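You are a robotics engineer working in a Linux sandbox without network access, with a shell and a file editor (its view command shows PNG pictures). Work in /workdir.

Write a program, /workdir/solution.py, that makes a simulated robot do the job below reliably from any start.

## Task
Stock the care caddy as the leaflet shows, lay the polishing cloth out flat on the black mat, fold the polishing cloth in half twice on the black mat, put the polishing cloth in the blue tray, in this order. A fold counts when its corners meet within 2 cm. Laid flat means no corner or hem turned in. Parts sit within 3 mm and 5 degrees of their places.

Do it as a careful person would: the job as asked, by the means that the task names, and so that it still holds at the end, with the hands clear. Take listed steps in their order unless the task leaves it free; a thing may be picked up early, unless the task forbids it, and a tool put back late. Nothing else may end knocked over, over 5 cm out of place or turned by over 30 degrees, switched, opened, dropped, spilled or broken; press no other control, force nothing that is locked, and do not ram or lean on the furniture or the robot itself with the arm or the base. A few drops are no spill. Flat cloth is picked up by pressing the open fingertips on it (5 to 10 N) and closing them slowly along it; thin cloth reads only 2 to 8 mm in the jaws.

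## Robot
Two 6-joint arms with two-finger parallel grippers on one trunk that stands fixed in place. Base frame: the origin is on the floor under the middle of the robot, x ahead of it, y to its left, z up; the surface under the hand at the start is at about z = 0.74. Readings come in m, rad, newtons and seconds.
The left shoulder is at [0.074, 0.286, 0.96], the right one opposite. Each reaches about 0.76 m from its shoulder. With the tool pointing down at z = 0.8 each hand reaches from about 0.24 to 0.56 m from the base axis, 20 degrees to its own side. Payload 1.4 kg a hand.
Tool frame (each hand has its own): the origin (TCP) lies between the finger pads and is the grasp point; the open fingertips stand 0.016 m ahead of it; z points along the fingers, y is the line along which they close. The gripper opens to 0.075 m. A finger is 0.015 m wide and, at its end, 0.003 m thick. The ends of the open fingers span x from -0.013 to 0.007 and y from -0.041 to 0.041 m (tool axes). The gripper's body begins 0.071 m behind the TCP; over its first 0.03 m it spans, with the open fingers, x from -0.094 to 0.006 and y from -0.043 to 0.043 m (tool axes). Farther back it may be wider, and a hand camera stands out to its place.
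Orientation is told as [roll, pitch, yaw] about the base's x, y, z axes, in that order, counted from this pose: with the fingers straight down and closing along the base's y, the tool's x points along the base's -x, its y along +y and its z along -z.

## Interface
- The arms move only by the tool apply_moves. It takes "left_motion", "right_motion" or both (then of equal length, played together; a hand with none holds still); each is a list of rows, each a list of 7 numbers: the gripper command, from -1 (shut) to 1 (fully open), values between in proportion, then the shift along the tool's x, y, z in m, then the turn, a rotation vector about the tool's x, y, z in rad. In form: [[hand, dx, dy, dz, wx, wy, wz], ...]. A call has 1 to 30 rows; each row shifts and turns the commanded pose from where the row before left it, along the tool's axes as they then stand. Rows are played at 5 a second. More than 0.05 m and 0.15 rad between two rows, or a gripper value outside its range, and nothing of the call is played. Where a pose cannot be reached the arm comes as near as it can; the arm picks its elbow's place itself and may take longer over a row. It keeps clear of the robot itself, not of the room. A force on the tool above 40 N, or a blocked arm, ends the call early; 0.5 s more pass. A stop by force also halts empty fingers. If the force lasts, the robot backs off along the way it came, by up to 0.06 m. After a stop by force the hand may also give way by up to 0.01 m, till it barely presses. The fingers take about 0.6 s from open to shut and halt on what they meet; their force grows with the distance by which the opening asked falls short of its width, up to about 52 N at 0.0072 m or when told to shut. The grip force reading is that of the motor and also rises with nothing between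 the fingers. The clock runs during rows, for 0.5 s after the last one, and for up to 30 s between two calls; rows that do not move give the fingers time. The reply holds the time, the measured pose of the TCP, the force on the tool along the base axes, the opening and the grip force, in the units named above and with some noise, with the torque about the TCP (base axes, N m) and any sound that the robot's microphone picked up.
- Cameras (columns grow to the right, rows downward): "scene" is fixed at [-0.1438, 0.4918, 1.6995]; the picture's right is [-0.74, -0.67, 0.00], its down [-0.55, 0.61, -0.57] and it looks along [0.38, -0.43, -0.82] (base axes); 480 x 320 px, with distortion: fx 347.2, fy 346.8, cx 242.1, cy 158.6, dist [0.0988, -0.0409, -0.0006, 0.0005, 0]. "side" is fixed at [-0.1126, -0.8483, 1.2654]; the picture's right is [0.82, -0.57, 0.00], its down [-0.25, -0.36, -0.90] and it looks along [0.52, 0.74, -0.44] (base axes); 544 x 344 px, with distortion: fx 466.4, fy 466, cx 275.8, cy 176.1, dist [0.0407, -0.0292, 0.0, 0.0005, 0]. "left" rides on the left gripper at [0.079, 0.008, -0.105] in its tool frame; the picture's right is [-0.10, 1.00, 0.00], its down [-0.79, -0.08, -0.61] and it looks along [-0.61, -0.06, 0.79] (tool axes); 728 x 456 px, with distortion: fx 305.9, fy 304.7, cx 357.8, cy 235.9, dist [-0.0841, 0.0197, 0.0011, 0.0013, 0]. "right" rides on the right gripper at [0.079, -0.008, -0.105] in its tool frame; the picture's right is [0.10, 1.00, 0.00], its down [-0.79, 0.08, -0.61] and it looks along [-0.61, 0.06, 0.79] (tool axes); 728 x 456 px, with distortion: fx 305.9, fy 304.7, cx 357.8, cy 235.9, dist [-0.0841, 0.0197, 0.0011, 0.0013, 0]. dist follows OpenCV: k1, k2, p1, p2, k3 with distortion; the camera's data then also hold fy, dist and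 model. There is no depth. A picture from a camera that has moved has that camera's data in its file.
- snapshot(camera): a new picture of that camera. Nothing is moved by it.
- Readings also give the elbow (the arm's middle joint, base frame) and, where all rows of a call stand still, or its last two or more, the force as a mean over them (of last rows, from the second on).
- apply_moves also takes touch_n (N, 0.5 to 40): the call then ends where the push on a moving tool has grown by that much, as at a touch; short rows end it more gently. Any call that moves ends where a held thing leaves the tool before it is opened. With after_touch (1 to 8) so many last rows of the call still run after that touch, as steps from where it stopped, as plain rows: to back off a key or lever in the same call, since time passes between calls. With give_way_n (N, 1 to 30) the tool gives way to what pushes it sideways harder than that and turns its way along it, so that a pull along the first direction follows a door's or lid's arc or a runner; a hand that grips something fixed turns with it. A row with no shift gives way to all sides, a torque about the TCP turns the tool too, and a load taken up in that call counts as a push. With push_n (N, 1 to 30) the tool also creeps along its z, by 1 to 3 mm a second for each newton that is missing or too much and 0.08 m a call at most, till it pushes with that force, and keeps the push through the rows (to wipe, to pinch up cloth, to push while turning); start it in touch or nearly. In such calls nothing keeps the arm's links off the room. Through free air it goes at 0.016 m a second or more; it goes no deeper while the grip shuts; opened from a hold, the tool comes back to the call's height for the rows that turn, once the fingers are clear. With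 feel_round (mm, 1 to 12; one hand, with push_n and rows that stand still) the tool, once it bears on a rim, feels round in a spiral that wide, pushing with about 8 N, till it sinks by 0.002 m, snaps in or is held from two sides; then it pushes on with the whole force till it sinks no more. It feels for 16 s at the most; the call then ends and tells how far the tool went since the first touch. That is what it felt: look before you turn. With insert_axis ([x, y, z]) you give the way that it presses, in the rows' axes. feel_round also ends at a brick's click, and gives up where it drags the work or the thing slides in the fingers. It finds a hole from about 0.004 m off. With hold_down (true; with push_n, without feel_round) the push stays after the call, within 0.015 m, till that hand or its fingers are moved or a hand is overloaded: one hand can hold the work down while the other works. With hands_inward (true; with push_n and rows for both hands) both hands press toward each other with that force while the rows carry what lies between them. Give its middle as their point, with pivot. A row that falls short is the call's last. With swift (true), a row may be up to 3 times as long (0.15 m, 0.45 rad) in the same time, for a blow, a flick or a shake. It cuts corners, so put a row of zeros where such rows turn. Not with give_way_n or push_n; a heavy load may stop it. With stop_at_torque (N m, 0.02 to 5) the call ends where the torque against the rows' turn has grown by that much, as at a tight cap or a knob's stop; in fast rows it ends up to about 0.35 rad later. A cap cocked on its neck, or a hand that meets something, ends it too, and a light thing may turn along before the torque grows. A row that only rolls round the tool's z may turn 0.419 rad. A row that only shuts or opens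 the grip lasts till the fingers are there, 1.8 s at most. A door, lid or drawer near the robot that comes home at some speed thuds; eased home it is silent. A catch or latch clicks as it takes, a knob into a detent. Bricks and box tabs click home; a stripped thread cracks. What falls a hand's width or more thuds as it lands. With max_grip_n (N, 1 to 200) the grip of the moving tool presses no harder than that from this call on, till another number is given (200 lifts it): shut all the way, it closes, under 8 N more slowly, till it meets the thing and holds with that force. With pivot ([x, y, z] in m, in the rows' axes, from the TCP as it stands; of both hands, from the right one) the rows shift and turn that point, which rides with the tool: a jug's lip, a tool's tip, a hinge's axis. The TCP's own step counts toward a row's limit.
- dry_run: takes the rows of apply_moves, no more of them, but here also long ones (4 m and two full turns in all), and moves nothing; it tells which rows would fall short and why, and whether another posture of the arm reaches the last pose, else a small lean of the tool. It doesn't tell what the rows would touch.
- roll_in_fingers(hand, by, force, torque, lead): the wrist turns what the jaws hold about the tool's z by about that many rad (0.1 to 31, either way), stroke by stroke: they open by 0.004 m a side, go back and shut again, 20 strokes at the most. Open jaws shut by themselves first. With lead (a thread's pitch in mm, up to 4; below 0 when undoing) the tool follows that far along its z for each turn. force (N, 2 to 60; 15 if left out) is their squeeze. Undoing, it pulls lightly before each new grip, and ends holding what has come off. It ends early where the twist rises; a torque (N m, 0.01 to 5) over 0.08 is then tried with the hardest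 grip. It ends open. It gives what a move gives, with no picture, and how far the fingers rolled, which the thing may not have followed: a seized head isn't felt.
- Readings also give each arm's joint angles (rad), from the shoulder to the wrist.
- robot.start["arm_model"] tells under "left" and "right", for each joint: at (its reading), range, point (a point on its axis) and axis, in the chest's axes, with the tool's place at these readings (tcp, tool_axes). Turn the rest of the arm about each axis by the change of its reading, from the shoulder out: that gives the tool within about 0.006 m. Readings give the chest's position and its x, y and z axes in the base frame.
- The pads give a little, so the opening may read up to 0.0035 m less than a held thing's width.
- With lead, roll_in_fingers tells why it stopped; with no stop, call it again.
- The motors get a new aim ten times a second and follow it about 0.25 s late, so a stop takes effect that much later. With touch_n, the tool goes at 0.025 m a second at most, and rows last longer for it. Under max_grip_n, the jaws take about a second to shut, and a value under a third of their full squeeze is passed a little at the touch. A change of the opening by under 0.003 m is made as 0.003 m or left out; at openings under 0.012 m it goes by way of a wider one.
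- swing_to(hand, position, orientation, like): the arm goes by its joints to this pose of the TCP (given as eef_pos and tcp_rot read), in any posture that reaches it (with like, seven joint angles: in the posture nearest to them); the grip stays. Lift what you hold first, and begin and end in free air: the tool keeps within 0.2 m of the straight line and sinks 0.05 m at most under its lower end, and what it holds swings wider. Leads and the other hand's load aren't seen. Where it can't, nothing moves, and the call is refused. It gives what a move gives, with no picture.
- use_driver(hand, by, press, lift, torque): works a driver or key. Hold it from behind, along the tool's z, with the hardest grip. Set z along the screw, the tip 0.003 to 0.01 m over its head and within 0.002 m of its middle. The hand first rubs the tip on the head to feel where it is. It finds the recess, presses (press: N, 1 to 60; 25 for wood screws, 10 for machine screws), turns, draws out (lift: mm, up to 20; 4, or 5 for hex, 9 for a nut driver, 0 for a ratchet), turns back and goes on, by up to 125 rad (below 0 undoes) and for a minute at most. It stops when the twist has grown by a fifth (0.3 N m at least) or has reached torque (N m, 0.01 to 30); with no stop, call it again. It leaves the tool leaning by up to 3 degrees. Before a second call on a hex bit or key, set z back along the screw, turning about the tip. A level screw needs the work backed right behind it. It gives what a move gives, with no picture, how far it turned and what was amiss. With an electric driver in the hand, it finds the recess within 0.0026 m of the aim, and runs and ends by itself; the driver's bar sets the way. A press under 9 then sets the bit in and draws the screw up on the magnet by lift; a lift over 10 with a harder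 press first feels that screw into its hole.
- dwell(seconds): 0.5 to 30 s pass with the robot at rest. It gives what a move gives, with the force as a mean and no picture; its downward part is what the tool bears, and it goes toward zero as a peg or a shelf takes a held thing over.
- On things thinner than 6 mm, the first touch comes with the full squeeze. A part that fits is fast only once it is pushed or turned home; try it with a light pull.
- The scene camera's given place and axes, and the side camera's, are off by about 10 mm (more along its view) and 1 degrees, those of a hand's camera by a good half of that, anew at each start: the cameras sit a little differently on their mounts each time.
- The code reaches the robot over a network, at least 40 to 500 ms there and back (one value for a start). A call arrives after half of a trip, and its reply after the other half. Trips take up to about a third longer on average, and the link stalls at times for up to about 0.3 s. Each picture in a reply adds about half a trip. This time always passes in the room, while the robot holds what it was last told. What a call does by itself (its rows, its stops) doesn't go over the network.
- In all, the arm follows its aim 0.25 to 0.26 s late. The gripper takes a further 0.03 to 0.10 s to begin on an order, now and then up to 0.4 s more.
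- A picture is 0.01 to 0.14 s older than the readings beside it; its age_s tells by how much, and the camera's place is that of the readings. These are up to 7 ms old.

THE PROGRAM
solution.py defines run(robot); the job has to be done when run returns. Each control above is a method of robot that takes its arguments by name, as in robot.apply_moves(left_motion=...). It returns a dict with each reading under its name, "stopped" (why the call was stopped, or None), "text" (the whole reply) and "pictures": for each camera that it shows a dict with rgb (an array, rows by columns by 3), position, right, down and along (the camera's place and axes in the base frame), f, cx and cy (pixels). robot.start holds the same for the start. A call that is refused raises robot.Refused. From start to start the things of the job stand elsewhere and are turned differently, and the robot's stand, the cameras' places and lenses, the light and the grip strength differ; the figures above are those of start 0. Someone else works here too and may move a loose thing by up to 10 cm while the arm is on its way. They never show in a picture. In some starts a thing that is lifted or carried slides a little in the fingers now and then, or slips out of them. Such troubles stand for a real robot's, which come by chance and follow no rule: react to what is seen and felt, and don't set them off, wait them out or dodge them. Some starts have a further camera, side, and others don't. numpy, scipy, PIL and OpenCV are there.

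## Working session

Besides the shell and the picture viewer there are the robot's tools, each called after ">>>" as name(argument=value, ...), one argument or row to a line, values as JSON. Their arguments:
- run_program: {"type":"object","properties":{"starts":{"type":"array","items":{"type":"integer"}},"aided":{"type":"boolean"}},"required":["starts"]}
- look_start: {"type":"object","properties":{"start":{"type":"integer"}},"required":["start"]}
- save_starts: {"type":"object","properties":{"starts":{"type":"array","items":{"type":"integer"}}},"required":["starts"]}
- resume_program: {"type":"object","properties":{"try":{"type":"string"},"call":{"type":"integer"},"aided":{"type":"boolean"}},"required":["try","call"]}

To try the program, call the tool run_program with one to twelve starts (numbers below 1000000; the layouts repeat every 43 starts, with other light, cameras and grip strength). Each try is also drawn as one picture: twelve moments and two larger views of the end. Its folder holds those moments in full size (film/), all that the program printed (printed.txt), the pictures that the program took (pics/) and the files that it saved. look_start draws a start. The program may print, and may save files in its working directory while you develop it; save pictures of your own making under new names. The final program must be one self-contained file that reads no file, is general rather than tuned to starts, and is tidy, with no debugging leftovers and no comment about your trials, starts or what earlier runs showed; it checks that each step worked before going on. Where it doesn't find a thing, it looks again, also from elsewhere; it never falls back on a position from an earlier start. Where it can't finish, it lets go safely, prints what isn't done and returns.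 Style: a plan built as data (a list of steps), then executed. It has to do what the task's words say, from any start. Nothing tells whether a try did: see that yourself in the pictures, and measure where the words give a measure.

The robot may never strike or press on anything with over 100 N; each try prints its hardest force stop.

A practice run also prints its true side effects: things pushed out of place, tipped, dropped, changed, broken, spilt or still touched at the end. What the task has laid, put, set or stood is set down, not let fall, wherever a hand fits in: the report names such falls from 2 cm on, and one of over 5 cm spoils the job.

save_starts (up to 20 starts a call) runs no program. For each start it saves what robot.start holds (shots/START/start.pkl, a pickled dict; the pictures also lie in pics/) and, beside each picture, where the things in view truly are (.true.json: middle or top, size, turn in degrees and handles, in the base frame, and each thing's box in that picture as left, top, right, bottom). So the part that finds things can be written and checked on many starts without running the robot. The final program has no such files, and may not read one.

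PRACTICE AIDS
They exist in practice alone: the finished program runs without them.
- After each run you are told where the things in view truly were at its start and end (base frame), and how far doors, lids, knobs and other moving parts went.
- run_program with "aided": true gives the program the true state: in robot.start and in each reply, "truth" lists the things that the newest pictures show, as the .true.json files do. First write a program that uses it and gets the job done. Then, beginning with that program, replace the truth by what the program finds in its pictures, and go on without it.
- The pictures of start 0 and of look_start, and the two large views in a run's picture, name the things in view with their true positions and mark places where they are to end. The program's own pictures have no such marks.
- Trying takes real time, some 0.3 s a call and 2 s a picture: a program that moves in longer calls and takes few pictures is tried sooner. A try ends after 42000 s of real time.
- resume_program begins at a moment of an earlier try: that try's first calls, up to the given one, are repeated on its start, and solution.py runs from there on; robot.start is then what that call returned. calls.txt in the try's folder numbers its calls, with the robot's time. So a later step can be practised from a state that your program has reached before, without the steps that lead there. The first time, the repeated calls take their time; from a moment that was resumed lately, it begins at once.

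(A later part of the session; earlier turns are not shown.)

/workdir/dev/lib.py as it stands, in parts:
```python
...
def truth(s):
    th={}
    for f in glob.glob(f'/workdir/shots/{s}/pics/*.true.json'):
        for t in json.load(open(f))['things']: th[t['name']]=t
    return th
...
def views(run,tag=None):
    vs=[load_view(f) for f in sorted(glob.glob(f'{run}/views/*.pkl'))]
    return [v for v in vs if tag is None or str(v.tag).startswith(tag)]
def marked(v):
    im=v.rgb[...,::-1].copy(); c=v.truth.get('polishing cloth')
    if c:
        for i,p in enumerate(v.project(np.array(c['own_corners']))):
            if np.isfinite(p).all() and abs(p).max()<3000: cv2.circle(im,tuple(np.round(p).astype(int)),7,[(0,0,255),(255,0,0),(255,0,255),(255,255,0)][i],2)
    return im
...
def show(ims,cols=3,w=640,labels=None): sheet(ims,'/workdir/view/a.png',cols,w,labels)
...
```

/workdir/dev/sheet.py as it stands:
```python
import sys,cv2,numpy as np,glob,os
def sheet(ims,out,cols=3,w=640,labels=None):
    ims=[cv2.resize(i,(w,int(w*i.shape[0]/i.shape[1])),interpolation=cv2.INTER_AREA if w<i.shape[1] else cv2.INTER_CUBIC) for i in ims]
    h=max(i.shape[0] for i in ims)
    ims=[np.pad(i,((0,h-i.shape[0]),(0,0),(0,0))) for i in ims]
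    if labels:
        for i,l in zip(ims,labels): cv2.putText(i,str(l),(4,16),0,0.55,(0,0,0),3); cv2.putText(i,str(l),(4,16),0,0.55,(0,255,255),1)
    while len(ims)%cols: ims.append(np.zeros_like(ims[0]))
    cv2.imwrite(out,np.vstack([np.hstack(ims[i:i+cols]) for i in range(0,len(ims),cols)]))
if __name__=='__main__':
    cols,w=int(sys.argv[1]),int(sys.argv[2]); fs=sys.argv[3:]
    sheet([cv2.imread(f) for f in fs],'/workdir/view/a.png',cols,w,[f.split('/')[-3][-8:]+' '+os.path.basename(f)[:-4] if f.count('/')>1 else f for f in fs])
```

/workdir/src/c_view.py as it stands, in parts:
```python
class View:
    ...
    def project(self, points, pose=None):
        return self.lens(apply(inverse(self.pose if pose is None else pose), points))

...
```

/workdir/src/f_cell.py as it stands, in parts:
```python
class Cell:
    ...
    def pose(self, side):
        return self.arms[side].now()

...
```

>>> run_program(
  starts=[1,2,7,11,13,15,17,18,19,20,21,22],
  aided=true,
)

```text
start 1: the program ran to its end; ended at 596 s after 329 calls; force stops 0; side effects: none; picture: runs/151_start1/film.png
truly, at the start (base frame, m): floor oil bottle middle [0.496, -0.47, 0.79], turned -82.0 degrees; beeswax jar middle [0.398, -0.307, 0.76], turned -86.0 degrees; felt buffer middle [0.374, -0.43, 0.764], turned 149.0 degrees; light stain pot middle [0.309, -0.308, 0.763], turned 63.0 degrees; dark stain pot middle [0.312, -0.244, 0.763], turned -3.0 degrees; polishing cloth middle [0.656, 0.312, 0.762], its own corners [[0.618, 0.295, 0.741], [0.689, 0.221, 0.741], [0.615, 0.256, 0.757], [0.686, 0.434, 0.741]], 21% lying open; black mat top [0.453, -0.02, 0.744], turned -90.0 degrees; tray top [0.409, 0.331, 0.744], turned -96.0 degrees; yellow lead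 middle [0.331, -0.66, 0.743]; yellow plug middle [0.43, -0.63, 0.747], turned -90.0 degrees; blue tray middle [0.409, 0.331, 0.75], turned -96.0 degrees; yellow plug middle [0.43, -0.69, 0.747], turned -90.0 degrees; care caddy middle [0.523, -0.345, 0.753], turned -90.0 degrees; gypsum cube middle [0.523, -0.698, 0.775], turned -90.0 degrees; red plug middle [0.43, -0.774, 0.747], turned -90.0 degrees; cement cube middle [0.523, -0.776, 0.775], turned -90.0 degrees
truly, at the end (base frame, m): floor oil bottle middle [0.496, -0.47, 0.79], turned -82.0 degrees; beeswax jar middle [0.398, -0.307, 0.76], turned -86.0 degrees; felt buffer middle [0.374, -0.43, 0.764], turned 149.0 degrees; light stain pot middle [0.309, -0.308, 0.763], turned 63.0 degrees; dark stain pot middle [0.312, -0.244, 0.763], turned -3.0 degrees; polishing cloth middle [0.39, -0.026, 0.748], its own corners [[0.493, -0.19, 0.747], [0.523, 0.073, 0.761], [0.296, 0.139, 0.76], [0.313, -0.115, 0.76]], 78% lying open; black mat top [0.453, -0.02, 0.744], turned -90.0 degrees; tray top [0.409, 0.331, 0.744], turned -96.0 degrees; blue tray middle [0.409, 0.331, 0.75], turned -96.0 degrees; care caddy middle [0.523, -0.345, 0.753], turned -90.0 degrees

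start 2: the program ran to its end; ended at 506 s after 279 calls; force stops 0; side effects: none; picture: runs/151_start2/film.png
truly, at the start (base frame, m): floor oil bottle middle [0.287, -0.136, 0.79], turned -171.0 degrees; beeswax jar middle [0.266, -0.22, 0.76], turned -117.0 degrees; felt buffer middle [0.222, -0.304, 0.764], turned -170.0 degrees; light stain pot middle [0.348, -0.331, 0.763], turned 10.0 degrees; dark stain pot middle [0.208, -0.112, 0.763], turned 158.0 degrees; polishing cloth middle [0.549, 0.512, 0.766], its own corners [[0.507, 0.484, 0.741], [0.568, 0.4, 0.741], [0.494, 0.47, 0.759], [0.601, 0.571, 0.741]], 20% lying open; black mat top [0.353, 0.13, 0.744], turned -90.0 degrees; tray top [0.284, 0.485, 0.744], turned -99.0 degrees; care caddy middle [0.423, -0.195, 0.753], turned -90.0 degrees; blue tray middle [0.284, 0.485, 0.75], turned -99.0 degrees; leaflet middle [0.664, -0.119, 0.873], turned -91.0 degrees
truly, at the end (base frame, m): floor oil bottle middle [0.287, -0.136, 0.79], turned -174.0 degrees; beeswax jar middle [0.266, -0.22, 0.76], turned -117.0 degrees; felt buffer middle [0.222, -0.304, 0.764], turned -170.0 degrees; light stain pot middle [0.348, -0.331, 0.763], turned 10.0 degrees; dark stain pot middle [0.208, -0.112, 0.763], turned 158.0 degrees; polishing cloth middle [0.285, 0.431, 0.753], its own corners [[0.285, 0.6, 0.768], [0.39, 0.356, 0.745], [0.391, 0.347, 0.753], [0.339, 0.426, 0.762]], 44% lying open; black mat top [0.353, 0.13, 0.744], turned -90.0 degrees; tray top [0.284, 0.485, 0.744], turned -99.0 degrees; blue tray middle [0.284, 0.485, 0.75], turned -99.0 degrees; care caddy middle [0.423, -0.195, 0.753], turned -90.0 degrees; yellow plug middle [0.33, -0.48, 0.747], turned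 -90.0 degrees; yellow lead middle [0.232, -0.51, 0.743]; shipping label middle [0.323, 0.755, 0.815], turned -90.0 degrees; yellow plug middle [0.33, -0.54, 0.747], turned -90.0 degrees; label feeder middle [0.349, 0.755, 0.777], turned -90.0 degrees; gypsum cube middle [0.423, -0.548, 0.775], turned -90.0 degrees
lay the polishing cloth out flat on the black mat: the cloth is not where it was seen
lay the polishing cloth out flat on the black mat: the hands cannot get at the cloth there

start 7: the program ran to its end; ended at 368 s after 236 calls; force stops 0; side effects: none; picture: runs/151_start7/film.png
truly, at the start (base frame, m): floor oil bottle middle [0.312, -0.274, 0.79], turned 96.0 degrees; beeswax jar middle [0.243, -0.261, 0.76], turned 76.0 degrees; felt buffer middle [0.285, -0.419, 0.764], turned 162.0 degrees; light stain pot middle [0.233, -0.331, 0.763], turned -6.0 degrees; dark stain pot middle [0.362, -0.435, 0.763], turned -20.0 degrees; polishing cloth middle [0.54, 0.428, 0.76], its own corners [[0.504, 0.431, 0.741], [0.512, 0.325, 0.741], [0.478, 0.382, 0.77], [0.638, 0.52, 0.746]], 21% lying open; black mat top [0.353, 0.03, 0.744], turned -90.0 degrees; tray top [0.271, 0.348, 0.744], turned -91.0 degrees; care caddy middle [0.423, -0.295, 0.753], turned -90.0 degrees; blue tray middle [0.271, 0.348, 0.75], turned -91.0 degrees; leaflet middle [0.722, -0.19, 0.873], turned -90.0 degrees; yellow plug middle [0.33, -0.58, 0.747], turned -90.0 degrees
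truly, at the end (base frame, m): floor oil bottle middle [0.311, -0.344, 0.759], turned 178.0 degrees; beeswax jar middle [0.243, -0.261, 0.76], turned 76.0 degrees; felt buffer middle [0.285, -0.419, 0.764], turned 162.0 degrees; light stain pot middle [0.233, -0.331, 0.763], turned -6.0 degrees; dark stain pot middle [0.362, -0.435, 0.763], turned -20.0 degrees; polishing cloth middle [0.24, 0.373, 0.751], its own corners [[0.319, 0.297, 0.748], [0.318, 0.297, 0.745], [0.266, 0.448, 0.763], [0.306, 0.31, 0.756]], 26% lying open; black mat top [0.353, 0.03, 0.744], turned -90.0 degrees; tray top [0.271, 0.348, 0.744], turned -91.0 degrees; blue tray middle [0.271, 0.348, 0.75], turned -91.0 degrees; shipping label middle [0.323, 0.655, 0.815], turned -90.0 degrees; label feeder middle [0.349, 0.655, 0.777], turned -90.0 degrees; care caddy middle [0.423, -0.295, 0.753], turned -90.0 degrees; red tape gun middle [0.357, 0.784, 0.769], turned 2.0 degrees

start 11: the program ran to its end; ended at 343 s after 213 calls; force stops 0; side effects: none; picture: runs/151_start11/film.png
truly, at the start (base frame, m): floor oil bottle middle [0.339, -0.159, 0.79], turned -101.0 degrees; beeswax jar middle [0.271, -0.266, 0.76], turned -94.0 degrees; felt buffer middle [0.279, -0.347, 0.764], turned -168.0 degrees; light stain pot middle [0.261, -0.174, 0.763], turned -137.0 degrees; dark stain pot middle [0.373, -0.358, 0.763], turned 6.0 degrees; polishing cloth middle [0.552, 0.415, 0.759], its own corners [[0.512, 0.406, 0.741], [0.52, 0.305, 0.741], [0.493, 0.383, 0.762], [0.637, 0.516, 0.742]], 24% lying open; black mat top [0.403, 0.08, 0.744], turned -90.0 degrees; tray top [0.357, 0.417, 0.744], turned -90.0 degrees; yellow lead middle [0.281, -0.56,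 0.743]; yellow plug middle [0.38, -0.53, 0.747], turned -90.0 degrees; yellow plug middle [0.38, -0.59, 0.747], turned -90.0 degrees; gypsum cube middle [0.473, -0.598, 0.775], turned -90.0 degrees; red plug middle [0.38, -0.674, 0.747], turned -90.0 degrees; cement cube middle [0.473, -0.676, 0.775], turned -90.0 degrees; care caddy middle [0.473, -0.245, 0.753], turned -90.0 degrees; blue tray middle [0.357, 0.417, 0.75], turned -90.0 degrees
truly, at the end (base frame, m): floor oil bottle middle [0.313, -0.181, 0.759], turned 57.0 degrees; beeswax jar middle [0.271, -0.266, 0.76], turned -94.0 degrees; felt buffer middle [0.279, -0.347, 0.764], turned -168.0 degrees; light stain pot middle [0.259, -0.177, 0.763], turned -136.0 degrees; dark stain pot middle [0.373, -0.358, 0.763], turned 6.0 degrees; polishing cloth middle [0.34, 0.087, 0.748], its own corners [[0.386, -0.059, 0.761], [0.403, -0.038, 0.749], [0.393, 0.235, 0.748], [0.403, 0.218, 0.745]], 48% lying open; black mat top [0.403, 0.08, 0.744], turned -90.0 degrees; tray top [0.357, 0.417, 0.744], turned -90.0 degrees; blue tray middle [0.357, 0.417, 0.75], turned -90.0 degrees; care caddy middle [0.473, -0.246, 0.753], turned -90.0 degrees
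fold the polishing cloth in half again: the cloth is not where it was seen

start 13: the program ran to its end; ended at 554 s after 351 calls; force stops 0; side effects: none; picture: runs/151_start13/film.png
truly, at the start (base frame, m): floor oil bottle middle [0.373, -0.299, 0.79], turned 87.0 degrees; beeswax jar middle [0.413, -0.411, 0.76], turned 158.0 degrees; felt buffer middle [0.443, -0.312, 0.764], turned -15.0 degrees; light stain pot middle [0.325, -0.433, 0.763], turned 100.0 degrees; dark stain pot middle [0.359, -0.496, 0.763], turned 97.0 degrees; polishing cloth middle [0.658, 0.355, 0.761], its own corners [[0.626, 0.358, 0.741], [0.642, 0.261, 0.741], [0.606, 0.317, 0.756], [0.75, 0.443, 0.743]], 23% lying open; black mat top [0.503, -0.02, 0.744], turned -90.0 degrees; tray top [0.437, 0.3, 0.744], turned -84.0 degrees; yellow lead middle [0.381, -0.66, 0.743]; yellow plug middle [0.48, -0.63, 0.747], turned -90.0 degrees; blue tray middle [0.437, 0.3, 0.75], turned -84.0 degrees; yellow plug middle [0.48, -0.69, 0.747], turned -90.0 degrees; care caddy middle [0.573, -0.345, 0.753], turned -90.0 degrees; red plug middle [0.48, -0.774, 0.747], turned -90.0 degrees
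truly, at the end (base frame, m): floor oil bottle middle [0.355, -0.361, 0.759], turned 168.0 degrees; beeswax jar middle [0.415, -0.412, 0.76], turned 160.0 degrees; felt buffer middle [0.443, -0.312, 0.764], turned -15.0 degrees; light stain pot middle [0.325, -0.433, 0.763], turned 100.0 degrees; dark stain pot middle [0.359, -0.496, 0.763], turned 97.0 degrees; polishing cloth middle [0.432, 0.324, 0.75], its own corners [[0.503, 0.321, 0.765], [0.495, 0.322, 0.761], [0.509, 0.262, 0.745], [0.508, 0.266, 0.747]], 25% lying open; black mat top [0.503, -0.02, 0.744], turned -90.0 degrees; tray top [0.437, 0.298, 0.744], turned -84.0 degrees; blue tray middle [0.437, 0.298, 0.75], turned -84.0 degrees; shipping label middle [0.473, 0.605, 0.815], turned -90.0 degrees; yellow lead middle [0.381, -0.66, 0.743]; yellow plug middle [0.48, -0.63, 0.747], turned -90.0 degrees; label feeder middle [0.499, 0.605, 0.777], turned -90.0 degrees; care caddy middle [0.573, -0.345, 0.753], turned -90.0 degrees; yellow plug middle [0.48, -0.69, 0.747], turned -90.0 degrees; gypsum cube middle [0.573, -0.698, 0.775], turned -90.0 degrees
lay the polishing cloth out flat on the black mat: the cloth did not come up in the fingers
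lay the polishing cloth out flat on the black mat: the hands cannot get at the cloth there

start 15: the program ran to its end; ended at 396 s after 259 calls; force stops 0; side effects: none; picture: runs/151_start15/film.png
truly, at the start (base frame, m): floor oil bottle middle [0.32, -0.283, 0.79], turned -151.0 degrees; beeswax jar middle [0.298, -0.439, 0.76], turned 102.0 degrees; felt buffer middle [0.406, -0.413, 0.764], turned -164.0 degrees; light stain pot middle [0.368, -0.344, 0.763], turned 66.0 degrees; dark stain pot middle [0.539, -0.426, 0.763], turned -6.0 degrees; polishing cloth middle [0.61, 0.421, 0.764], its own corners [[0.568, 0.389, 0.741], [0.617, 0.307, 0.741], [0.563, 0.364, 0.773], [0.656, 0.501, 0.741]], 21% lying open; black mat top [0.453, 0.03, 0.744], turned -90.0 degrees; tray top [0.4, 0.376, 0.744], turned -85.0 degrees; care caddy middle [0.523, -0.295, 0.753], turned -90.0 degrees; blue tray middle [0.4, 0.376, 0.75], turned -85.0 degrees
truly, at the end (base frame, m): floor oil bottle middle [0.322, -0.351, 0.759], turned -178.0 degrees; beeswax jar middle [0.298, -0.439, 0.76], turned 102.0 degrees; felt buffer middle [0.406, -0.413, 0.764], turned -164.0 degrees; light stain pot middle [0.368, -0.344, 0.763], turned 66.0 degrees; dark stain pot middle [0.539, -0.426, 0.763], turned -6.0 degrees; polishing cloth middle [0.387, 0.4, 0.748], its own corners [[0.458, 0.332, 0.751], [0.451, 0.332, 0.761], [0.466, 0.354, 0.756], [0.457, 0.333, 0.747]], 27% lying open; black mat top [0.453, 0.03, 0.744], turned -90.0 degrees; tray top [0.4, 0.376, 0.744], turned -85.0 degrees; blue tray middle [0.4, 0.376, 0.75], turned -85.0 degrees; shipping label middle [0.423, 0.655, 0.815], turned -90.0 degrees; yellow lead middle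 [0.331, -0.61, 0.743]; yellow plug middle [0.43, -0.58, 0.747], turned -90.0 degrees; care caddy middle [0.523, -0.295, 0.753], turned -90.0 degrees; label feeder middle [0.449, 0.655, 0.777], turned -90.0 degrees; yellow plug middle [0.43, -0.64, 0.747], turned -90.0 degrees; gypsum cube middle [0.523, -0.648, 0.775], turned -90.0 degrees

start 17: the program ran to its end; ended at 376 s after 261 calls; force stops 0; side effects: none; picture: runs/151_start17/film.png
truly, at the start (base frame, m): floor oil bottle middle [0.191, -0.484, 0.79], turned 1.0 degrees; beeswax jar middle [0.285, -0.32, 0.76], turned -64.0 degrees; felt buffer middle [0.339, -0.532, 0.764], turned 134.0 degrees; light stain pot middle [0.254, -0.492, 0.763], turned -174.0 degrees; dark stain pot middle [0.21, -0.35, 0.763], turned 122.0 degrees; polishing cloth middle [0.518, 0.268, 0.762], its own corners [[0.482, 0.276, 0.741], [0.483, 0.174, 0.741], [0.467, 0.266, 0.764], [0.613, 0.344, 0.742]], 20% lying open; black mat top [0.353, -0.07, 0.744], turned -90.0 degrees; tray top [0.288, 0.291, 0.744], turned -84.0 degrees; care caddy middle [0.423, -0.395, 0.753], turned -90.0 degrees; blue tray middle [0.288, 0.291, 0.75], turned -84.0 degrees; yellow plug middle [0.33, -0.68, 0.747], turned -90.0 degrees; leaflet middle [0.678, -0.173, 0.873], turned -103.0 degrees; yellow lead middle [0.231, -0.71, 0.743]; yellow plug middle [0.33, -0.74, 0.747], turned -90.0 degrees; gypsum cube middle [0.423, -0.748, 0.775], turned -90.0 degrees
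truly, at the end (base frame, m): floor oil bottle middle [0.191, -0.484, 0.79], turned 1.0 degrees; beeswax jar middle [0.285, -0.32, 0.76], turned -64.0 degrees; felt buffer middle [0.339, -0.532, 0.764], turned 134.0 degrees; light stain pot middle [0.254, -0.492, 0.763], turned -174.0 degrees; dark stain pot middle [0.21, -0.35, 0.763], turned 122.0 degrees; polishing cloth middle [0.287, 0.313, 0.75], its own corners [[0.376, 0.268, 0.745], [0.37, 0.267, 0.747], [0.341, 0.317, 0.758], [0.253, 0.37, 0.78]], 24% lying open; black mat top [0.353, -0.07, 0.744], turned -90.0 degrees; tray top [0.288, 0.291, 0.744], turned -84.0 degrees; blue tray middle [0.288, 0.291, 0.75], turned -84.0 degrees; shipping label middle [0.323, 0.555, 0.815], turned -90.0 degrees; care caddy middle [0.423, -0.395, 0.753], turned -90.0 degrees; label feeder middle [0.349, 0.555, 0.777], turned -90.0 degrees; yellow plug middle [0.33, -0.68, 0.747], turned -90.0 degrees; yellow lead middle [0.231, -0.71, 0.743]; yellow plug middle [0.33, -0.74, 0.747], turned -90.0 degrees; gypsum cube middle [0.423, -0.748, 0.775], turned -90.0 degrees
lay the polishing cloth out flat on the black mat: the cloth is not where it was seen

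start 18: the program ran to its end; ended at 407 s after 299 calls; force stops 0; side effects: none; picture: runs/151_start18/film.png
truly, at the start (base frame, m): floor oil bottle middle [0.361, -0.469, 0.79], turned -61.0 degrees; beeswax jar middle [0.344, -0.281, 0.76], turned 169.0 degrees; felt buffer middle [0.283, -0.498, 0.764], turned 169.0 degrees; light stain pot middle [0.286, -0.426, 0.763], turned -27.0 degrees; dark stain pot middle [0.346, -0.39, 0.763], turned -53.0 degrees; polishing cloth middle [0.548, 0.351, 0.756], its own corners [[0.504, 0.342, 0.741], [0.5, 0.246, 0.741], [0.487, 0.335, 0.744], [0.62, 0.471, 0.746]], 26% lying open; black mat top [0.403, -0.02, 0.744], turned -90.0 degrees; tray top [0.354, 0.305, 0.744], turned -86.0 degrees; yellow lead middle [0.281, -0.66, 0.743]; yellow plug middle [0.38, -0.63, 0.747], turned -90.0 degrees; yellow plug middle [0.38, -0.69, 0.747], turned -90.0 degrees; gypsum cube middle [0.473, -0.698, 0.775], turned -90.0 degrees; care caddy middle [0.473, -0.345, 0.753], turned -90.0 degrees; blue tray middle [0.354, 0.305, 0.75], turned -86.0 degrees; red plug middle [0.38, -0.774, 0.747], turned -90.0 degrees; cement cube middle [0.473, -0.776, 0.775], turned -90.0 degrees
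truly, at the end (base frame, m): floor oil bottle middle [0.361, -0.469, 0.79], turned -61.0 degrees; beeswax jar middle [0.344, -0.281, 0.76], turned 169.0 degrees; felt buffer middle [0.283, -0.498, 0.764], turned 169.0 degrees; light stain pot middle [0.286, -0.426, 0.763], turned -27.0 degrees; dark stain pot middle [0.346, -0.39, 0.763], turned -53.0 degrees; polishing cloth middle [0.342, 0.316, 0.75], its own corners [[0.416, 0.249, 0.747], [0.415, 0.245, 0.745], [0.431, 0.281, 0.75], [0.356, 0.312, 0.747]], 27% lying open; black mat top [0.403, -0.02, 0.744], turned -90.0 degrees; tray top [0.361, 0.285, 0.744], turned -86.0 degrees; blue tray middle [0.361, 0.285, 0.75], turned -86.0 degrees; yellow plug middle [0.38, -0.63, 0.747], turned -90.0 degrees; care caddy middle [0.473, -0.345, 0.753], turned -90.0 degrees; shipping label middle [0.373, 0.605, 0.815], turned -90.0 degrees; yellow lead middle [0.281, -0.66, 0.743]; label feeder middle [0.399, 0.605, 0.777], turned -90.0 degrees; yellow plug middle [0.38, -0.69, 0.747], turned -90.0 degrees; gypsum cube middle [0.473, -0.698, 0.775], turned -90.0 degrees

start 19: the program ran to its end; ended at 623 s after 362 calls; force stops 0; side effects: none; picture: runs/151_start19/film.png
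truly, at the start (base frame, m): floor oil bottle middle [0.464, -0.472, 0.79], turned 162.0 degrees; beeswax jar middle [0.391, -0.268, 0.76], turned -98.0 degrees; felt buffer middle [0.429, -0.359, 0.764], turned 169.0 degrees; light stain pot middle [0.34, -0.362, 0.763], turned 16.0 degrees; dark stain pot middle [0.362, -0.462, 0.763], turned 46.0 degrees; polishing cloth middle [0.645, 0.309, 0.76], its own corners [[0.613, 0.287, 0.741], [0.688, 0.234, 0.741], [0.597, 0.26, 0.754], [0.688, 0.392, 0.744]], 19% lying open; black mat top [0.503, -0.02, 0.744], turned -90.0 degrees; tray top [0.441, 0.325, 0.744], turned -80.0 degrees; yellow lead middle [0.381, -0.66, 0.743]; yellow plug middle [0.48, -0.63, 0.747], turned -90.0 degrees; blue tray middle [0.441, 0.325, 0.75], turned -80.0 degrees; yellow plug middle [0.48, -0.69, 0.747], turned -90.0 degrees; care caddy middle [0.573, -0.345, 0.753], turned -90.0 degrees
truly, at the end (base frame, m): floor oil bottle middle [0.464, -0.472, 0.79], turned 162.0 degrees; beeswax jar middle [0.391, -0.268, 0.76], turned -98.0 degrees; felt buffer middle [0.429, -0.359, 0.764], turned 169.0 degrees; light stain pot middle [0.34, -0.362, 0.763], turned 16.0 degrees; dark stain pot middle [0.362, -0.462, 0.763], turned 46.0 degrees; polishing cloth middle [0.445, 0.003, 0.752], its own corners [[0.449, -0.2, 0.752], [0.447, 0.01, 0.745], [0.474, 0.19, 0.741], [0.423, 0.012, 0.758]], 44% lying open; black mat top [0.503, -0.02, 0.744], turned -90.0 degrees; tray top [0.441, 0.325, 0.744], turned -80.0 degrees; blue tray middle [0.441, 0.325, 0.75], turned -80.0 degrees; care caddy middle [0.573, -0.345, 0.753], turned -90.0 degrees

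start 20: the program ran to its end; ended at 597 s after 370 calls; force stops 0; side effects: none; picture: runs/151_start20/film.png
truly, at the start (base frame, m): floor oil bottle middle [0.342, -0.546, 0.79], turned -21.0 degrees; beeswax jar middle [0.315, -0.387, 0.76], turned -94.0 degrees; felt buffer middle [0.259, -0.478, 0.764], turned -70.0 degrees; light stain pot middle [0.242, -0.353, 0.763], turned 80.0 degrees; dark stain pot middle [0.343, -0.314, 0.763], turned -43.0 degrees; polishing cloth middle [0.554, 0.246, 0.761], its own corners [[0.517, 0.223, 0.741], [0.58, 0.161, 0.741], [0.504, 0.189, 0.799], [0.602, 0.368, 0.741]], 20% lying open; black mat top [0.403, -0.07, 0.744], turned -90.0 degrees; tray top [0.324, 0.281, 0.744], turned -92.0 degrees; care caddy middle [0.473, -0.395, 0.753], turned -90.0 degrees; blue tray middle [0.324, 0.281, 0.75], turned -92.0 degrees; leaflet middle [0.728, -0.207, 0.873], turned -93.0 degrees
truly, at the end (base frame, m): floor oil bottle middle [0.342, -0.546, 0.79], turned -21.0 degrees; beeswax jar middle [0.315, -0.387, 0.76], turned -94.0 degrees; felt buffer middle [0.259, -0.478, 0.764], turned -70.0 degrees; light stain pot middle [0.242, -0.353, 0.763], turned 80.0 degrees; dark stain pot middle [0.343, -0.314, 0.763], turned -43.0 degrees; polishing cloth middle [0.418, -0.044, 0.753], its own corners [[0.527, 0.112, 0.745], [0.42, -0.018, 0.751], [0.326, -0.228, 0.745], [0.443, -0.04, 0.745]], 44% lying open; black mat top [0.403, -0.07, 0.744], turned -90.0 degrees; tray top [0.324, 0.281, 0.744], turned -92.0 degrees; blue tray middle [0.324, 0.281, 0.75], turned -92.0 degrees; care caddy middle [0.473, -0.395, 0.753], turned -90.0 degrees

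start 21: the program ran to its end; ended at 444 s after 250 calls; force stops 0; side effects: none; picture: runs/151_start21/film.png
truly, at the start (base frame, m): floor oil bottle middle [0.269, -0.257, 0.79], turned -56.0 degrees; beeswax jar middle [0.295, -0.354, 0.76], turned -25.0 degrees; felt buffer middle [0.404, -0.49, 0.764], turned -131.0 degrees; light stain pot middle [0.294, -0.489, 0.763], turned -172.0 degrees; dark stain pot middle [0.259, -0.435, 0.763], turned 56.0 degrees; polishing cloth middle [0.512, 0.354, 0.759], its own corners [[0.484, 0.34, 0.741], [0.537, 0.263, 0.741], [0.456, 0.321, 0.741], [0.574, 0.452, 0.741]], 22% lying open; black mat top [0.403, -0.02, 0.744], turned -90.0 degrees; tray top [0.349, 0.329, 0.744], turned -85.0 degrees; care caddy middle [0.473, -0.345, 0.753], turned -90.0 degrees; blue tray middle [0.349, 0.329, 0.75], turned -85.0 degrees; leaflet middle [0.746, -0.118, 0.873], turned -79.0 degrees
truly, at the end (base frame, m): floor oil bottle middle [0.269, -0.26, 0.79], turned -50.0 degrees; beeswax jar middle [0.295, -0.354, 0.76], turned -25.0 degrees; felt buffer middle [0.404, -0.49, 0.764], turned -131.0 degrees; light stain pot middle [0.294, -0.489, 0.763], turned -172.0 degrees; dark stain pot middle [0.259, -0.435, 0.763], turned 56.0 degrees; polishing cloth middle [0.349, 0.344, 0.748], its own corners [[0.428, 0.302, 0.762], [0.423, 0.296, 0.753], [0.425, 0.277, 0.753], [0.427, 0.278, 0.745]], 27% lying open; black mat top [0.403, -0.02, 0.744], turned -90.0 degrees; tray top [0.349, 0.329, 0.744], turned -85.0 degrees; blue tray middle [0.349, 0.329, 0.75], turned -85.0 degrees; shipping label middle [0.373, 0.605, 0.815], turned -90.0 degrees; label feeder middle [0.399, 0.605, 0.777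], turned -90.0 degrees; yellow plug middle [0.38, -0.63, 0.747], turned -90.0 degrees; yellow lead middle [0.281, -0.66, 0.743]; care caddy middle [0.473, -0.345, 0.753], turned -90.0 degrees; yellow plug middle [0.38, -0.69, 0.747], turned -90.0 degrees; gypsum cube middle [0.473, -0.698, 0.775], turned -90.0 degrees

start 22: the program ran to its end; ended at 670 s after 357 calls; force stops 0; side effects: none; picture: runs/151_start22/film.png
truly, at the start (base frame, m): floor oil bottle middle [0.232, -0.237, 0.79], turned -135.0 degrees; beeswax jar middle [0.245, -0.397, 0.76], turned 176.0 degrees; felt buffer middle [0.408, -0.374, 0.764], turned -83.0 degrees; light stain pot middle [0.303, -0.2, 0.763], turned -1.0 degrees; dark stain pot middle [0.227, -0.333, 0.763], turned -14.0 degrees; polishing cloth middle [0.566, 0.403, 0.762], its own corners [[0.521, 0.413, 0.741], [0.539, 0.313, 0.741], [0.494, 0.377, 0.767], [0.678, 0.45, 0.743]], 20% lying open; black mat top [0.353, 0.08, 0.744], turned -90.0 degrees; tray top [0.29, 0.398, 0.744], turned -91.0 degrees; care caddy middle [0.423, -0.245, 0.753], turned -90.0 degrees; blue tray middle [0.29, 0.398, 0.75], turned -91.0 degrees; leaflet middle [0.687, -0.142, 0.873], turned -95.0 degrees
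truly, at the end (base frame, m): floor oil bottle middle [0.232, -0.237, 0.79], turned -135.0 degrees; beeswax jar middle [0.245, -0.397, 0.76], turned 176.0 degrees; felt buffer middle [0.408, -0.374, 0.764], turned -83.0 degrees; light stain pot middle [0.303, -0.2, 0.763], turned -1.0 degrees; dark stain pot middle [0.227, -0.333, 0.763], turned -14.0 degrees; polishing cloth middle [0.359, 0.062, 0.746], its own corners [[0.426, 0.205, 0.748], [0.426, -0.08, 0.749], [0.428, -0.08, 0.751], [0.423, 0.203, 0.75]], 50% lying open; black mat top [0.353, 0.08, 0.744], turned -90.0 degrees; tray top [0.29, 0.398, 0.744], turned -91.0 degrees; blue tray middle [0.29, 0.398, 0.75], turned -91.0 degrees; care caddy middle [0.414, -0.251, 0.753], turned -88.0 degrees
fold the polishing cloth in half again: the cloth is not where it was seen
```

```bash
cd /workdir && cat > dev/fs.sh <<'E'
#!/bin/bash
# dev/fs.sh RUN [starts]: the folding lines
r=$1; shift; cd /workdir/runs
for d in $( [ $# -gt 0 ] && for s in "$@"; do echo ${r}_start$s; done || ls -d ${r}_start*); do echo "== $d flat rounds $(grep -c 'STATE S' $d/log.txt)"; grep -E "${G:-STATE [FGT]|ST |MISHAP|CRASH|quartered|in tray|FAILED|note}" $d/log.txt | sed -E 's/ t[0-9.]+ r[0-9]+\]/]/; s/STATE //; s/ sides \[[^]]*\]//; s/ F \[.*//; s/ area 0\./ a/; s/ +/ /g; s/\{.*stopped.: .//; s/; the commanded.*//' | cut -c1-${N:-170}; done
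E
chmod +x dev/fs.sh; G="STATE [FGT]|ST |MISHAP|CRASH|FAILED" dev/fs.sh 151
```

```text
== 151_start1 flat rounds 15
== 151_start11 flat rounds 8
[193] F8 open 0.51 a0423 fill 0.943 dent 6 yaw -6 box [147,305] mat 1 MEET {10:28,32:17} z [15,7,4,2]
[207] MISHAP the cloth is not where it was seen 
[213] G9 open 0.48 a0396 fill 0.914 dent 14 yaw -1 box [148,292] mat 1 MEET {10:29,32:19} z [17,5,4,1]
== 151_start13 flat rounds 11
[88] MISHAP the cloth did not come up in the fingers 
[166] MISHAP the hands cannot get at the cloth there 
[301] F11 open 0.49 a0416 fill 0.978 dent 2 yaw 0 box [146,291] mat 1 MEET {10:8,32:7} z [15,13,1,6]
[316] ST taken 0:[17,26,46] 1:[24,10,20] 2:[32,-237,1] 3:[31,-231,7] z 30 w [21] top 54
[327] ST placed 0:[19,15,44] 1:[20,16,17] 2:[26,-42,1] 3:[24,-37,6] z 19 w [20] top 44
[333] G12 open 0.25 a0197 fill 0.960 dent 4 yaw -15 box [153,134] mat 0 at [[12,25,24],[5,29,17],[-9,-29,1],[-9,-24,4]] MAX 62 xy 60
[343] ST shut 0:[45,-66,23] 1:[39,-63,17] 2:[23,-120,1] 3:[24,-115,3] z 12 w [35] top 33
[351] T13 open 0.25 a0204 fill 0.919 dent 6 yaw 10 box [158,141] mat 0 at [[-1,28,21],[-9,29,17],[5,-31,1],[4,-27,3]] MAX 64 xy 62 tray [84,89] mid [2,11] top 0.77
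== 151_start15 flat rounds 9
[210] F9 open 0.51 a0427 fill 0.988 dent 2 yaw -0 box [148,292] mat 1 MEET {21:2,30:4} z [6,3,1,3]
[225] ST taken 0:[29,-234,5] 1:[11,33,42] 2:[23,27,36] 3:[27,-237,3] z 32 w [25] top 53
[235] ST placed 0:[36,-38,8] 1:[20,19,34] 2:[32,19,27] 3:[34,-40,5] z 13 w [25] top 39
[241] G10 open 0.27 a0213 fill 0.978 dent 1 yaw -29 box [148,148] mat 0 at [[2,-6,1],[-9,-2,13],[10,14,28],[-1,-7,-1]] MAX 37 xy 25
[251] ST shut 0:[-4,-123,0] 1:[-15,-119,12] 2:[5,-104,28] 3:[-6,-124,-2] z 13 w [90] top 34
[259] T11 open 0.27 a0216 fill 0.911 dent 8 yaw 2 box [155,153] mat 0 at [[0,-6,7],[-7,-6,17],[8,16,12],[-1,-5,3]] MAX 27 xy 27 tray [103,98] mid [25,22] top 0.765
== 151_start17 flat rounds 9
[130] MISHAP the cloth is not where it was seen 
[211] F9 open 0.52 a0428 fill 0.980 dent 1 yaw -1 box [149,293] mat 1 MEET {10:12,32:1} z [1,3,13,12]
[226] ST taken 0:[9,-238,1] 1:[1,-232,3] 2:[5,26,44] 3:[-5,43,17] z 30 w [19] top 61
[237] ST placed 0:[20,-38,1] 1:[13,-34,4] 2:[10,15,38] 3:[-80,95,37] z 16 w [19] top 43
[243] G10 open 0.24 a0184 fill 0.910 dent 10 yaw -6 box [166,122] mat 1 MEET {10:6,20:52,21:47,32:111} z [1,3,19,35]
[253] ST shut 0:[33,-109,1] 1:[28,-106,3] 2:[17,-57,22] 3:[-47,29,34] z 9 w [26] top 36
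[261] T11 open 0.24 a0189 fill 0.876 dent 12 yaw 5 box [166,130] mat 0 MEET {10:6,20:61,21:58,32:105} z [1,3,14,36] tray [92,79] mid [-6,14] top 0.78
== 151_start18 flat rounds 10
[229] F10 open 0.5 a0423 fill 0.982 dent 1 yaw 0 box [147,293] mat 1 MEET {10:8,32:15} z [3,1,1,14]
[245] ST taken 0:[19,-240,2] 1:[17,-247,1] 2:[14,22,32] 3:[2,-24,30] z 29 w [20] top 55
[256] ST placed 0:[20,-22,3] 1:[21,-29,1] 2:[26,17,17] 3:[-49,25,5] z 15 w [20] top 28
[262] G11 open 0.27 a0217 fill 0.960 dent 3 yaw -8 box [152,149] mat 1 at [[10,-20,2],[8,-26,1],[19,-7,12],[-36,52,4]] MAX 90 xy 90
[272] ST shut 0:[21,-123,3] 1:[19,-129,1] 2:[37,-102,7] 3:[-24,-50,5] z 9 w [67] top 21
[281] T12 open 0.27 a0210 fill 0.912 dent 9 yaw 12 box [165,139] mat 0 at [[15,-19,3],[15,-25,1],[24,13,3],[-54,31,10]] MAX 89 xy 89 tray [88,211] mid [4,-131] top 0.774
[291] ST shut 0:[62,-102,3] 1:[61,-107,1] 2:[74,-69,2] 3:[-3,-49,12] z 6 w [22] top 30
[299] T13 open 0.27 a0220 fill 0.923 dent 8 yaw 3 box [161,147] mat 0 at [[12,-23,3],[11,-27,1],[27,9,6],[-48,40,3]] MAX 89 xy 89 tray [91,98] mid [7,22] top 0.778
== 151_start19 flat rounds 16
[141] F6 open 0.52 a0420 fill 0.978 dent 5 yaw 2 box [147,293] mat 1 MEET {10:4,32:2} z [1,4,3,2]
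[159] ST taken 0:[34,23,39] 1:[23,29,47] 2:[49,-239,3] 3:[50,-238,2] z 29 w [25] top 51
[170] ST placed 0:[35,13,36] 1:[22,14,45] 2:[38,-37,3] 3:[38,-36,2] z 17 w [26] top 45
[176] G7 open 0.27 a0213 fill 0.977 dent 1 yaw -22 box [148,147] mat 0 at [[16,33,22],[1,7,27],[-9,-20,2],[-8,-19,1]] MAX 62 xy 58
[186] ST shut 0:[36,-79,21] 1:[21,-102,26] 2:[9,-131,2] 3:[11,-130,1] z 10 w [54] top 26
[194] T8 open 0.26 a0213 fill 0.945 dent 2 yaw 10 box [151,150] mat 0 at [[1,7,12],[-5,-8,7],[1,-1,2],[2,1,1]] MAX 17 xy 16 tray [83,95] mid [7,21] top 0.764
== 151_start2 flat rounds 9
[22] MISHAP the cloth is not where it was seen 
[178] MISHAP the hands cannot get at the cloth there 
[220] F9 open 0.5 a0430 fill 0.980 dent 1 yaw 1 box [149,294] mat 1 MEET {21:10,30:7} z [1,10,14,8]
[239] ST taken 0:[27,32,1] 1:[38,-243,10] 2:[41,-250,14] 3:[24,12,38] z 31 w [17] top 38
[249] ST placed 0:[-96,92,1] 1:[36,-25,2] 2:[36,-28,3] 3:[22,7,25] z 14 w [17] top 37
[255] G10 open 0.24 a0190 fill 0.787 dent 29 yaw -1 box [152,159] mat 1 MEET {21:4,31:54,32:52} z [1,5,7,26]
[265] ST shut 0:[-26,39,17] 1:[74,-98,5] 2:[73,-102,7] 3:[24,-106,27] z 7 w [18] top 33
[279] CRASH File "solution.py", line 2906, in run | File "solution.py", line 2927, in cycles | File "solution.py", line 2932, in second | File "solution.py", line 2743, i
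== 151_start20 flat rounds 13
[186] F6 open 0.5 a0413 fill 0.969 dent 2 yaw -1 box [146,293] mat 1 MEET {10:6,32:3} z [20,15,1,1]
[202] ST taken 0:[28,16,43] 1:[11,32,43] 2:[33,-232,1] 3:[31,-235,1] z 27 w [86] top 49
[213] ST placed 0:[29,5,31] 1:[12,17,41] 2:[35,-36,1] 3:[34,-39,1] z 14 w [85] top 41
[219] G7 open 0.24 a0196 fill 0.902 dent 2 yaw -22 box [150,145] mat 1 at [[-14,-16,12],[1,26,30],[8,-4,1],[6,-7,2]] MAX 48 xy 45
[229] ST shut 0:[-14,-134,13] 1:[1,-93,31] 2:[7,-125,1] 3:[5,-127,2] z 13 w [22] top 36
[237] T8 open 0.26 a0207 fill 0.943 dent 3 yaw 4 box [150,147] mat 0 at [[0,-11,2],[-11,-2,10],[5,6,1],[6,5,2]] MAX 20 xy 18 tray [85,80] mid [-6,-2] top 0.769
== 151_start21 flat rounds 9
[197] F9 open 0.51 a0421 fill 0.975 dent 3 yaw -1 box [148,292] mat 1 MEET {10:2,32:8} z [3,5,9,1]
[215] ST taken 0:[28,11,42] 1:[23,8,42] 2:[34,-256,8] 3:[34,-257,1] z 33 w [27] top 52
[226] ST placed 0:[27,5,30] 1:[22,2,27] 2:[30,-34,13] 3:[33,-36,1] z 16 w [27] top 36
[232] G10 open 0.26 a0213 fill 0.929 dent 5 yaw -12 box [154,148] mat 1 at [[12,42,14],[6,11,31],[-10,-25,11],[-8,-27,1]] MAX 73 xy 72
[242] ST shut 0:[48,-60,15] 1:[40,-94,32] 2:[28,-128,10] 3:[30,-130,1] z 10 w [27] top 45
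[250] T11 open 0.27 a0220 fill 0.940 dent 8 yaw 9 box [157,150] mat 0 at [[2,14,18],[-3,8,9],[-1,-11,9],[1,-10,1]] MAX 29 xy 25 tray [89,78] mid [-11,-4] top 0.764
== 151_start22 flat rounds 13
[155] F6 open 0.5 a0424 fill 0.975 dent 2 yaw 0 box [148,293] mat 1 MEET {21:10,30:6} z [3,6,15,8]
[168] MISHAP the cloth is not where it was seen 
[174] G7 open 0.47 a0388 fill 0.914 dent 11 yaw 4 box [148,287] mat 1 MEET {21:10,30:22} z [4,6,15,11]
[357] F15 open 0.5 a0422 fill 0.981 dent 1 yaw 0 box [147,293] mat 1 MEET {21:2,30:4} z [4,5,7,6]
== 151_start7 flat rounds 6
[171] F6 open 0.52 a0418 fill 0.986 dent 1 yaw -1 box [145,292] mat 1 MEET {10:3,32:6} z [3,1,1,6]
[187] ST taken 0:[29,-251,3] 1:[25,-252,1] 2:[29,29,1] 3:[26,19,40] z 30 w [18] top 53
[197] ST placed 0:[35,-41,4] 1:[33,-43,1] 2:[-20,111,14] 3:[25,7,30] z 13 w [18] top 40
[203] G7 open 0.26 a0217 fill 0.955 dent 2 yaw 7 box [153,148] mat 1 MEET {10:3,30:19,31:18} z [3,1,14,10]
[213] ST shut 0:[63,-124,3] 1:[62,-124,1] 2:[15,28,19] 3:[49,-121,10] z 10 w [46] top 46
[236] T8 open 0.26 a0211 fill 0.948 dent 3 yaw 6 box [145,153] mat 0 MEET {10:3,30:20,31:20} z [4,1,19,12] tray [85,85] mid [-6,3] top 0.787
```

```bash
cd /workdir && cat dev/gg.py; cat > dev/g2.py <<'E'
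"""g2.py RUN starts...: one row per second fold: stage views (env S) and the two overviews after it"""
from lib import *
ims=[];labs=[]; names=os.environ.get('S','lifted taken placed').split()
def crop(v):
    im=marked(v)[::-1,::-1]; return im[110:440,200:530].copy()
def near(v,half=0.15):
    k=np.array(v.truth['polishing cloth']['centre']); p=v.project(k[None])[0]; d=np.linalg.norm(k-v.pose[:3,3]); r=int(305*half/d); im=marked(v)
    im=cv2.copyMakeBorder(im,400,400,400,400,0); x,y=int(p[0])+400,int(p[1])+400; return cv2.resize(im[y-r:y+r,x-r:x+r][::-1,::-1],(330,330))
for s in sys.argv[2:]:
    vs=sorted(views(f'runs/{sys.argv[1]}_start{s}',''),key=lambda v:int(v.name.split('_')[0])); row={}
    for v in vs:
        t=str(v.tag)
        if t.startswith('st ') and t[3:] in names: row[t[3:]]=v
        if t.startswith('over G') and v.name.endswith('right') and row:
            for n in names: ims.append(crop(row[n]) if n in row else np.zeros((330,330,3),np.uint8)); labs.append(f'{s} {n}')
            ims.append(near(v)); labs.append(f'{s} {v.name}'); row={}
show(ims,int(os.environ.get('C',2*(len(names)+1))),int(os.environ.get('W',235)),labs)
E
./py dev/g2.py 151 13 15 17 18 19 2 20 21 7
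```

```text
"""gg.py run_start ... : stage views (whole) and the last overview as ortho"""
from lib import *
ims=[];labs=[]; X=os.environ.get('X','').split()
for r in sys.argv[1:]:
    vs=sorted(views(f'runs/{r}',''),key=lambda v:int(v.name.split('_')[0]))
    for v in vs:
        if str(v.tag).startswith('st') and v.tag[3:] not in X:
            ims.append(marked(v)[::-1,::-1][96:456,190:550].copy()); labs.append(f"{r[:3]} {v.tag[3:]}")
    for v in [v for v in vs if str(v.tag).startswith('over')][-2:]:
        c=v.project(np.array(v.truth['polishing cloth']['centre'])); x,y=np.clip(np.round(c).astype(int),90,[728-90,456-90]); ims.append(marked(v)[y-90:y+90,x-90:x+90][::-1,::-1].copy()); labs.append(v.name)
show([cv2.resize(i,(360,360)) for i in ims],int(os.environ.get('C',4)),int(os.environ.get('W',330)),labs)
```

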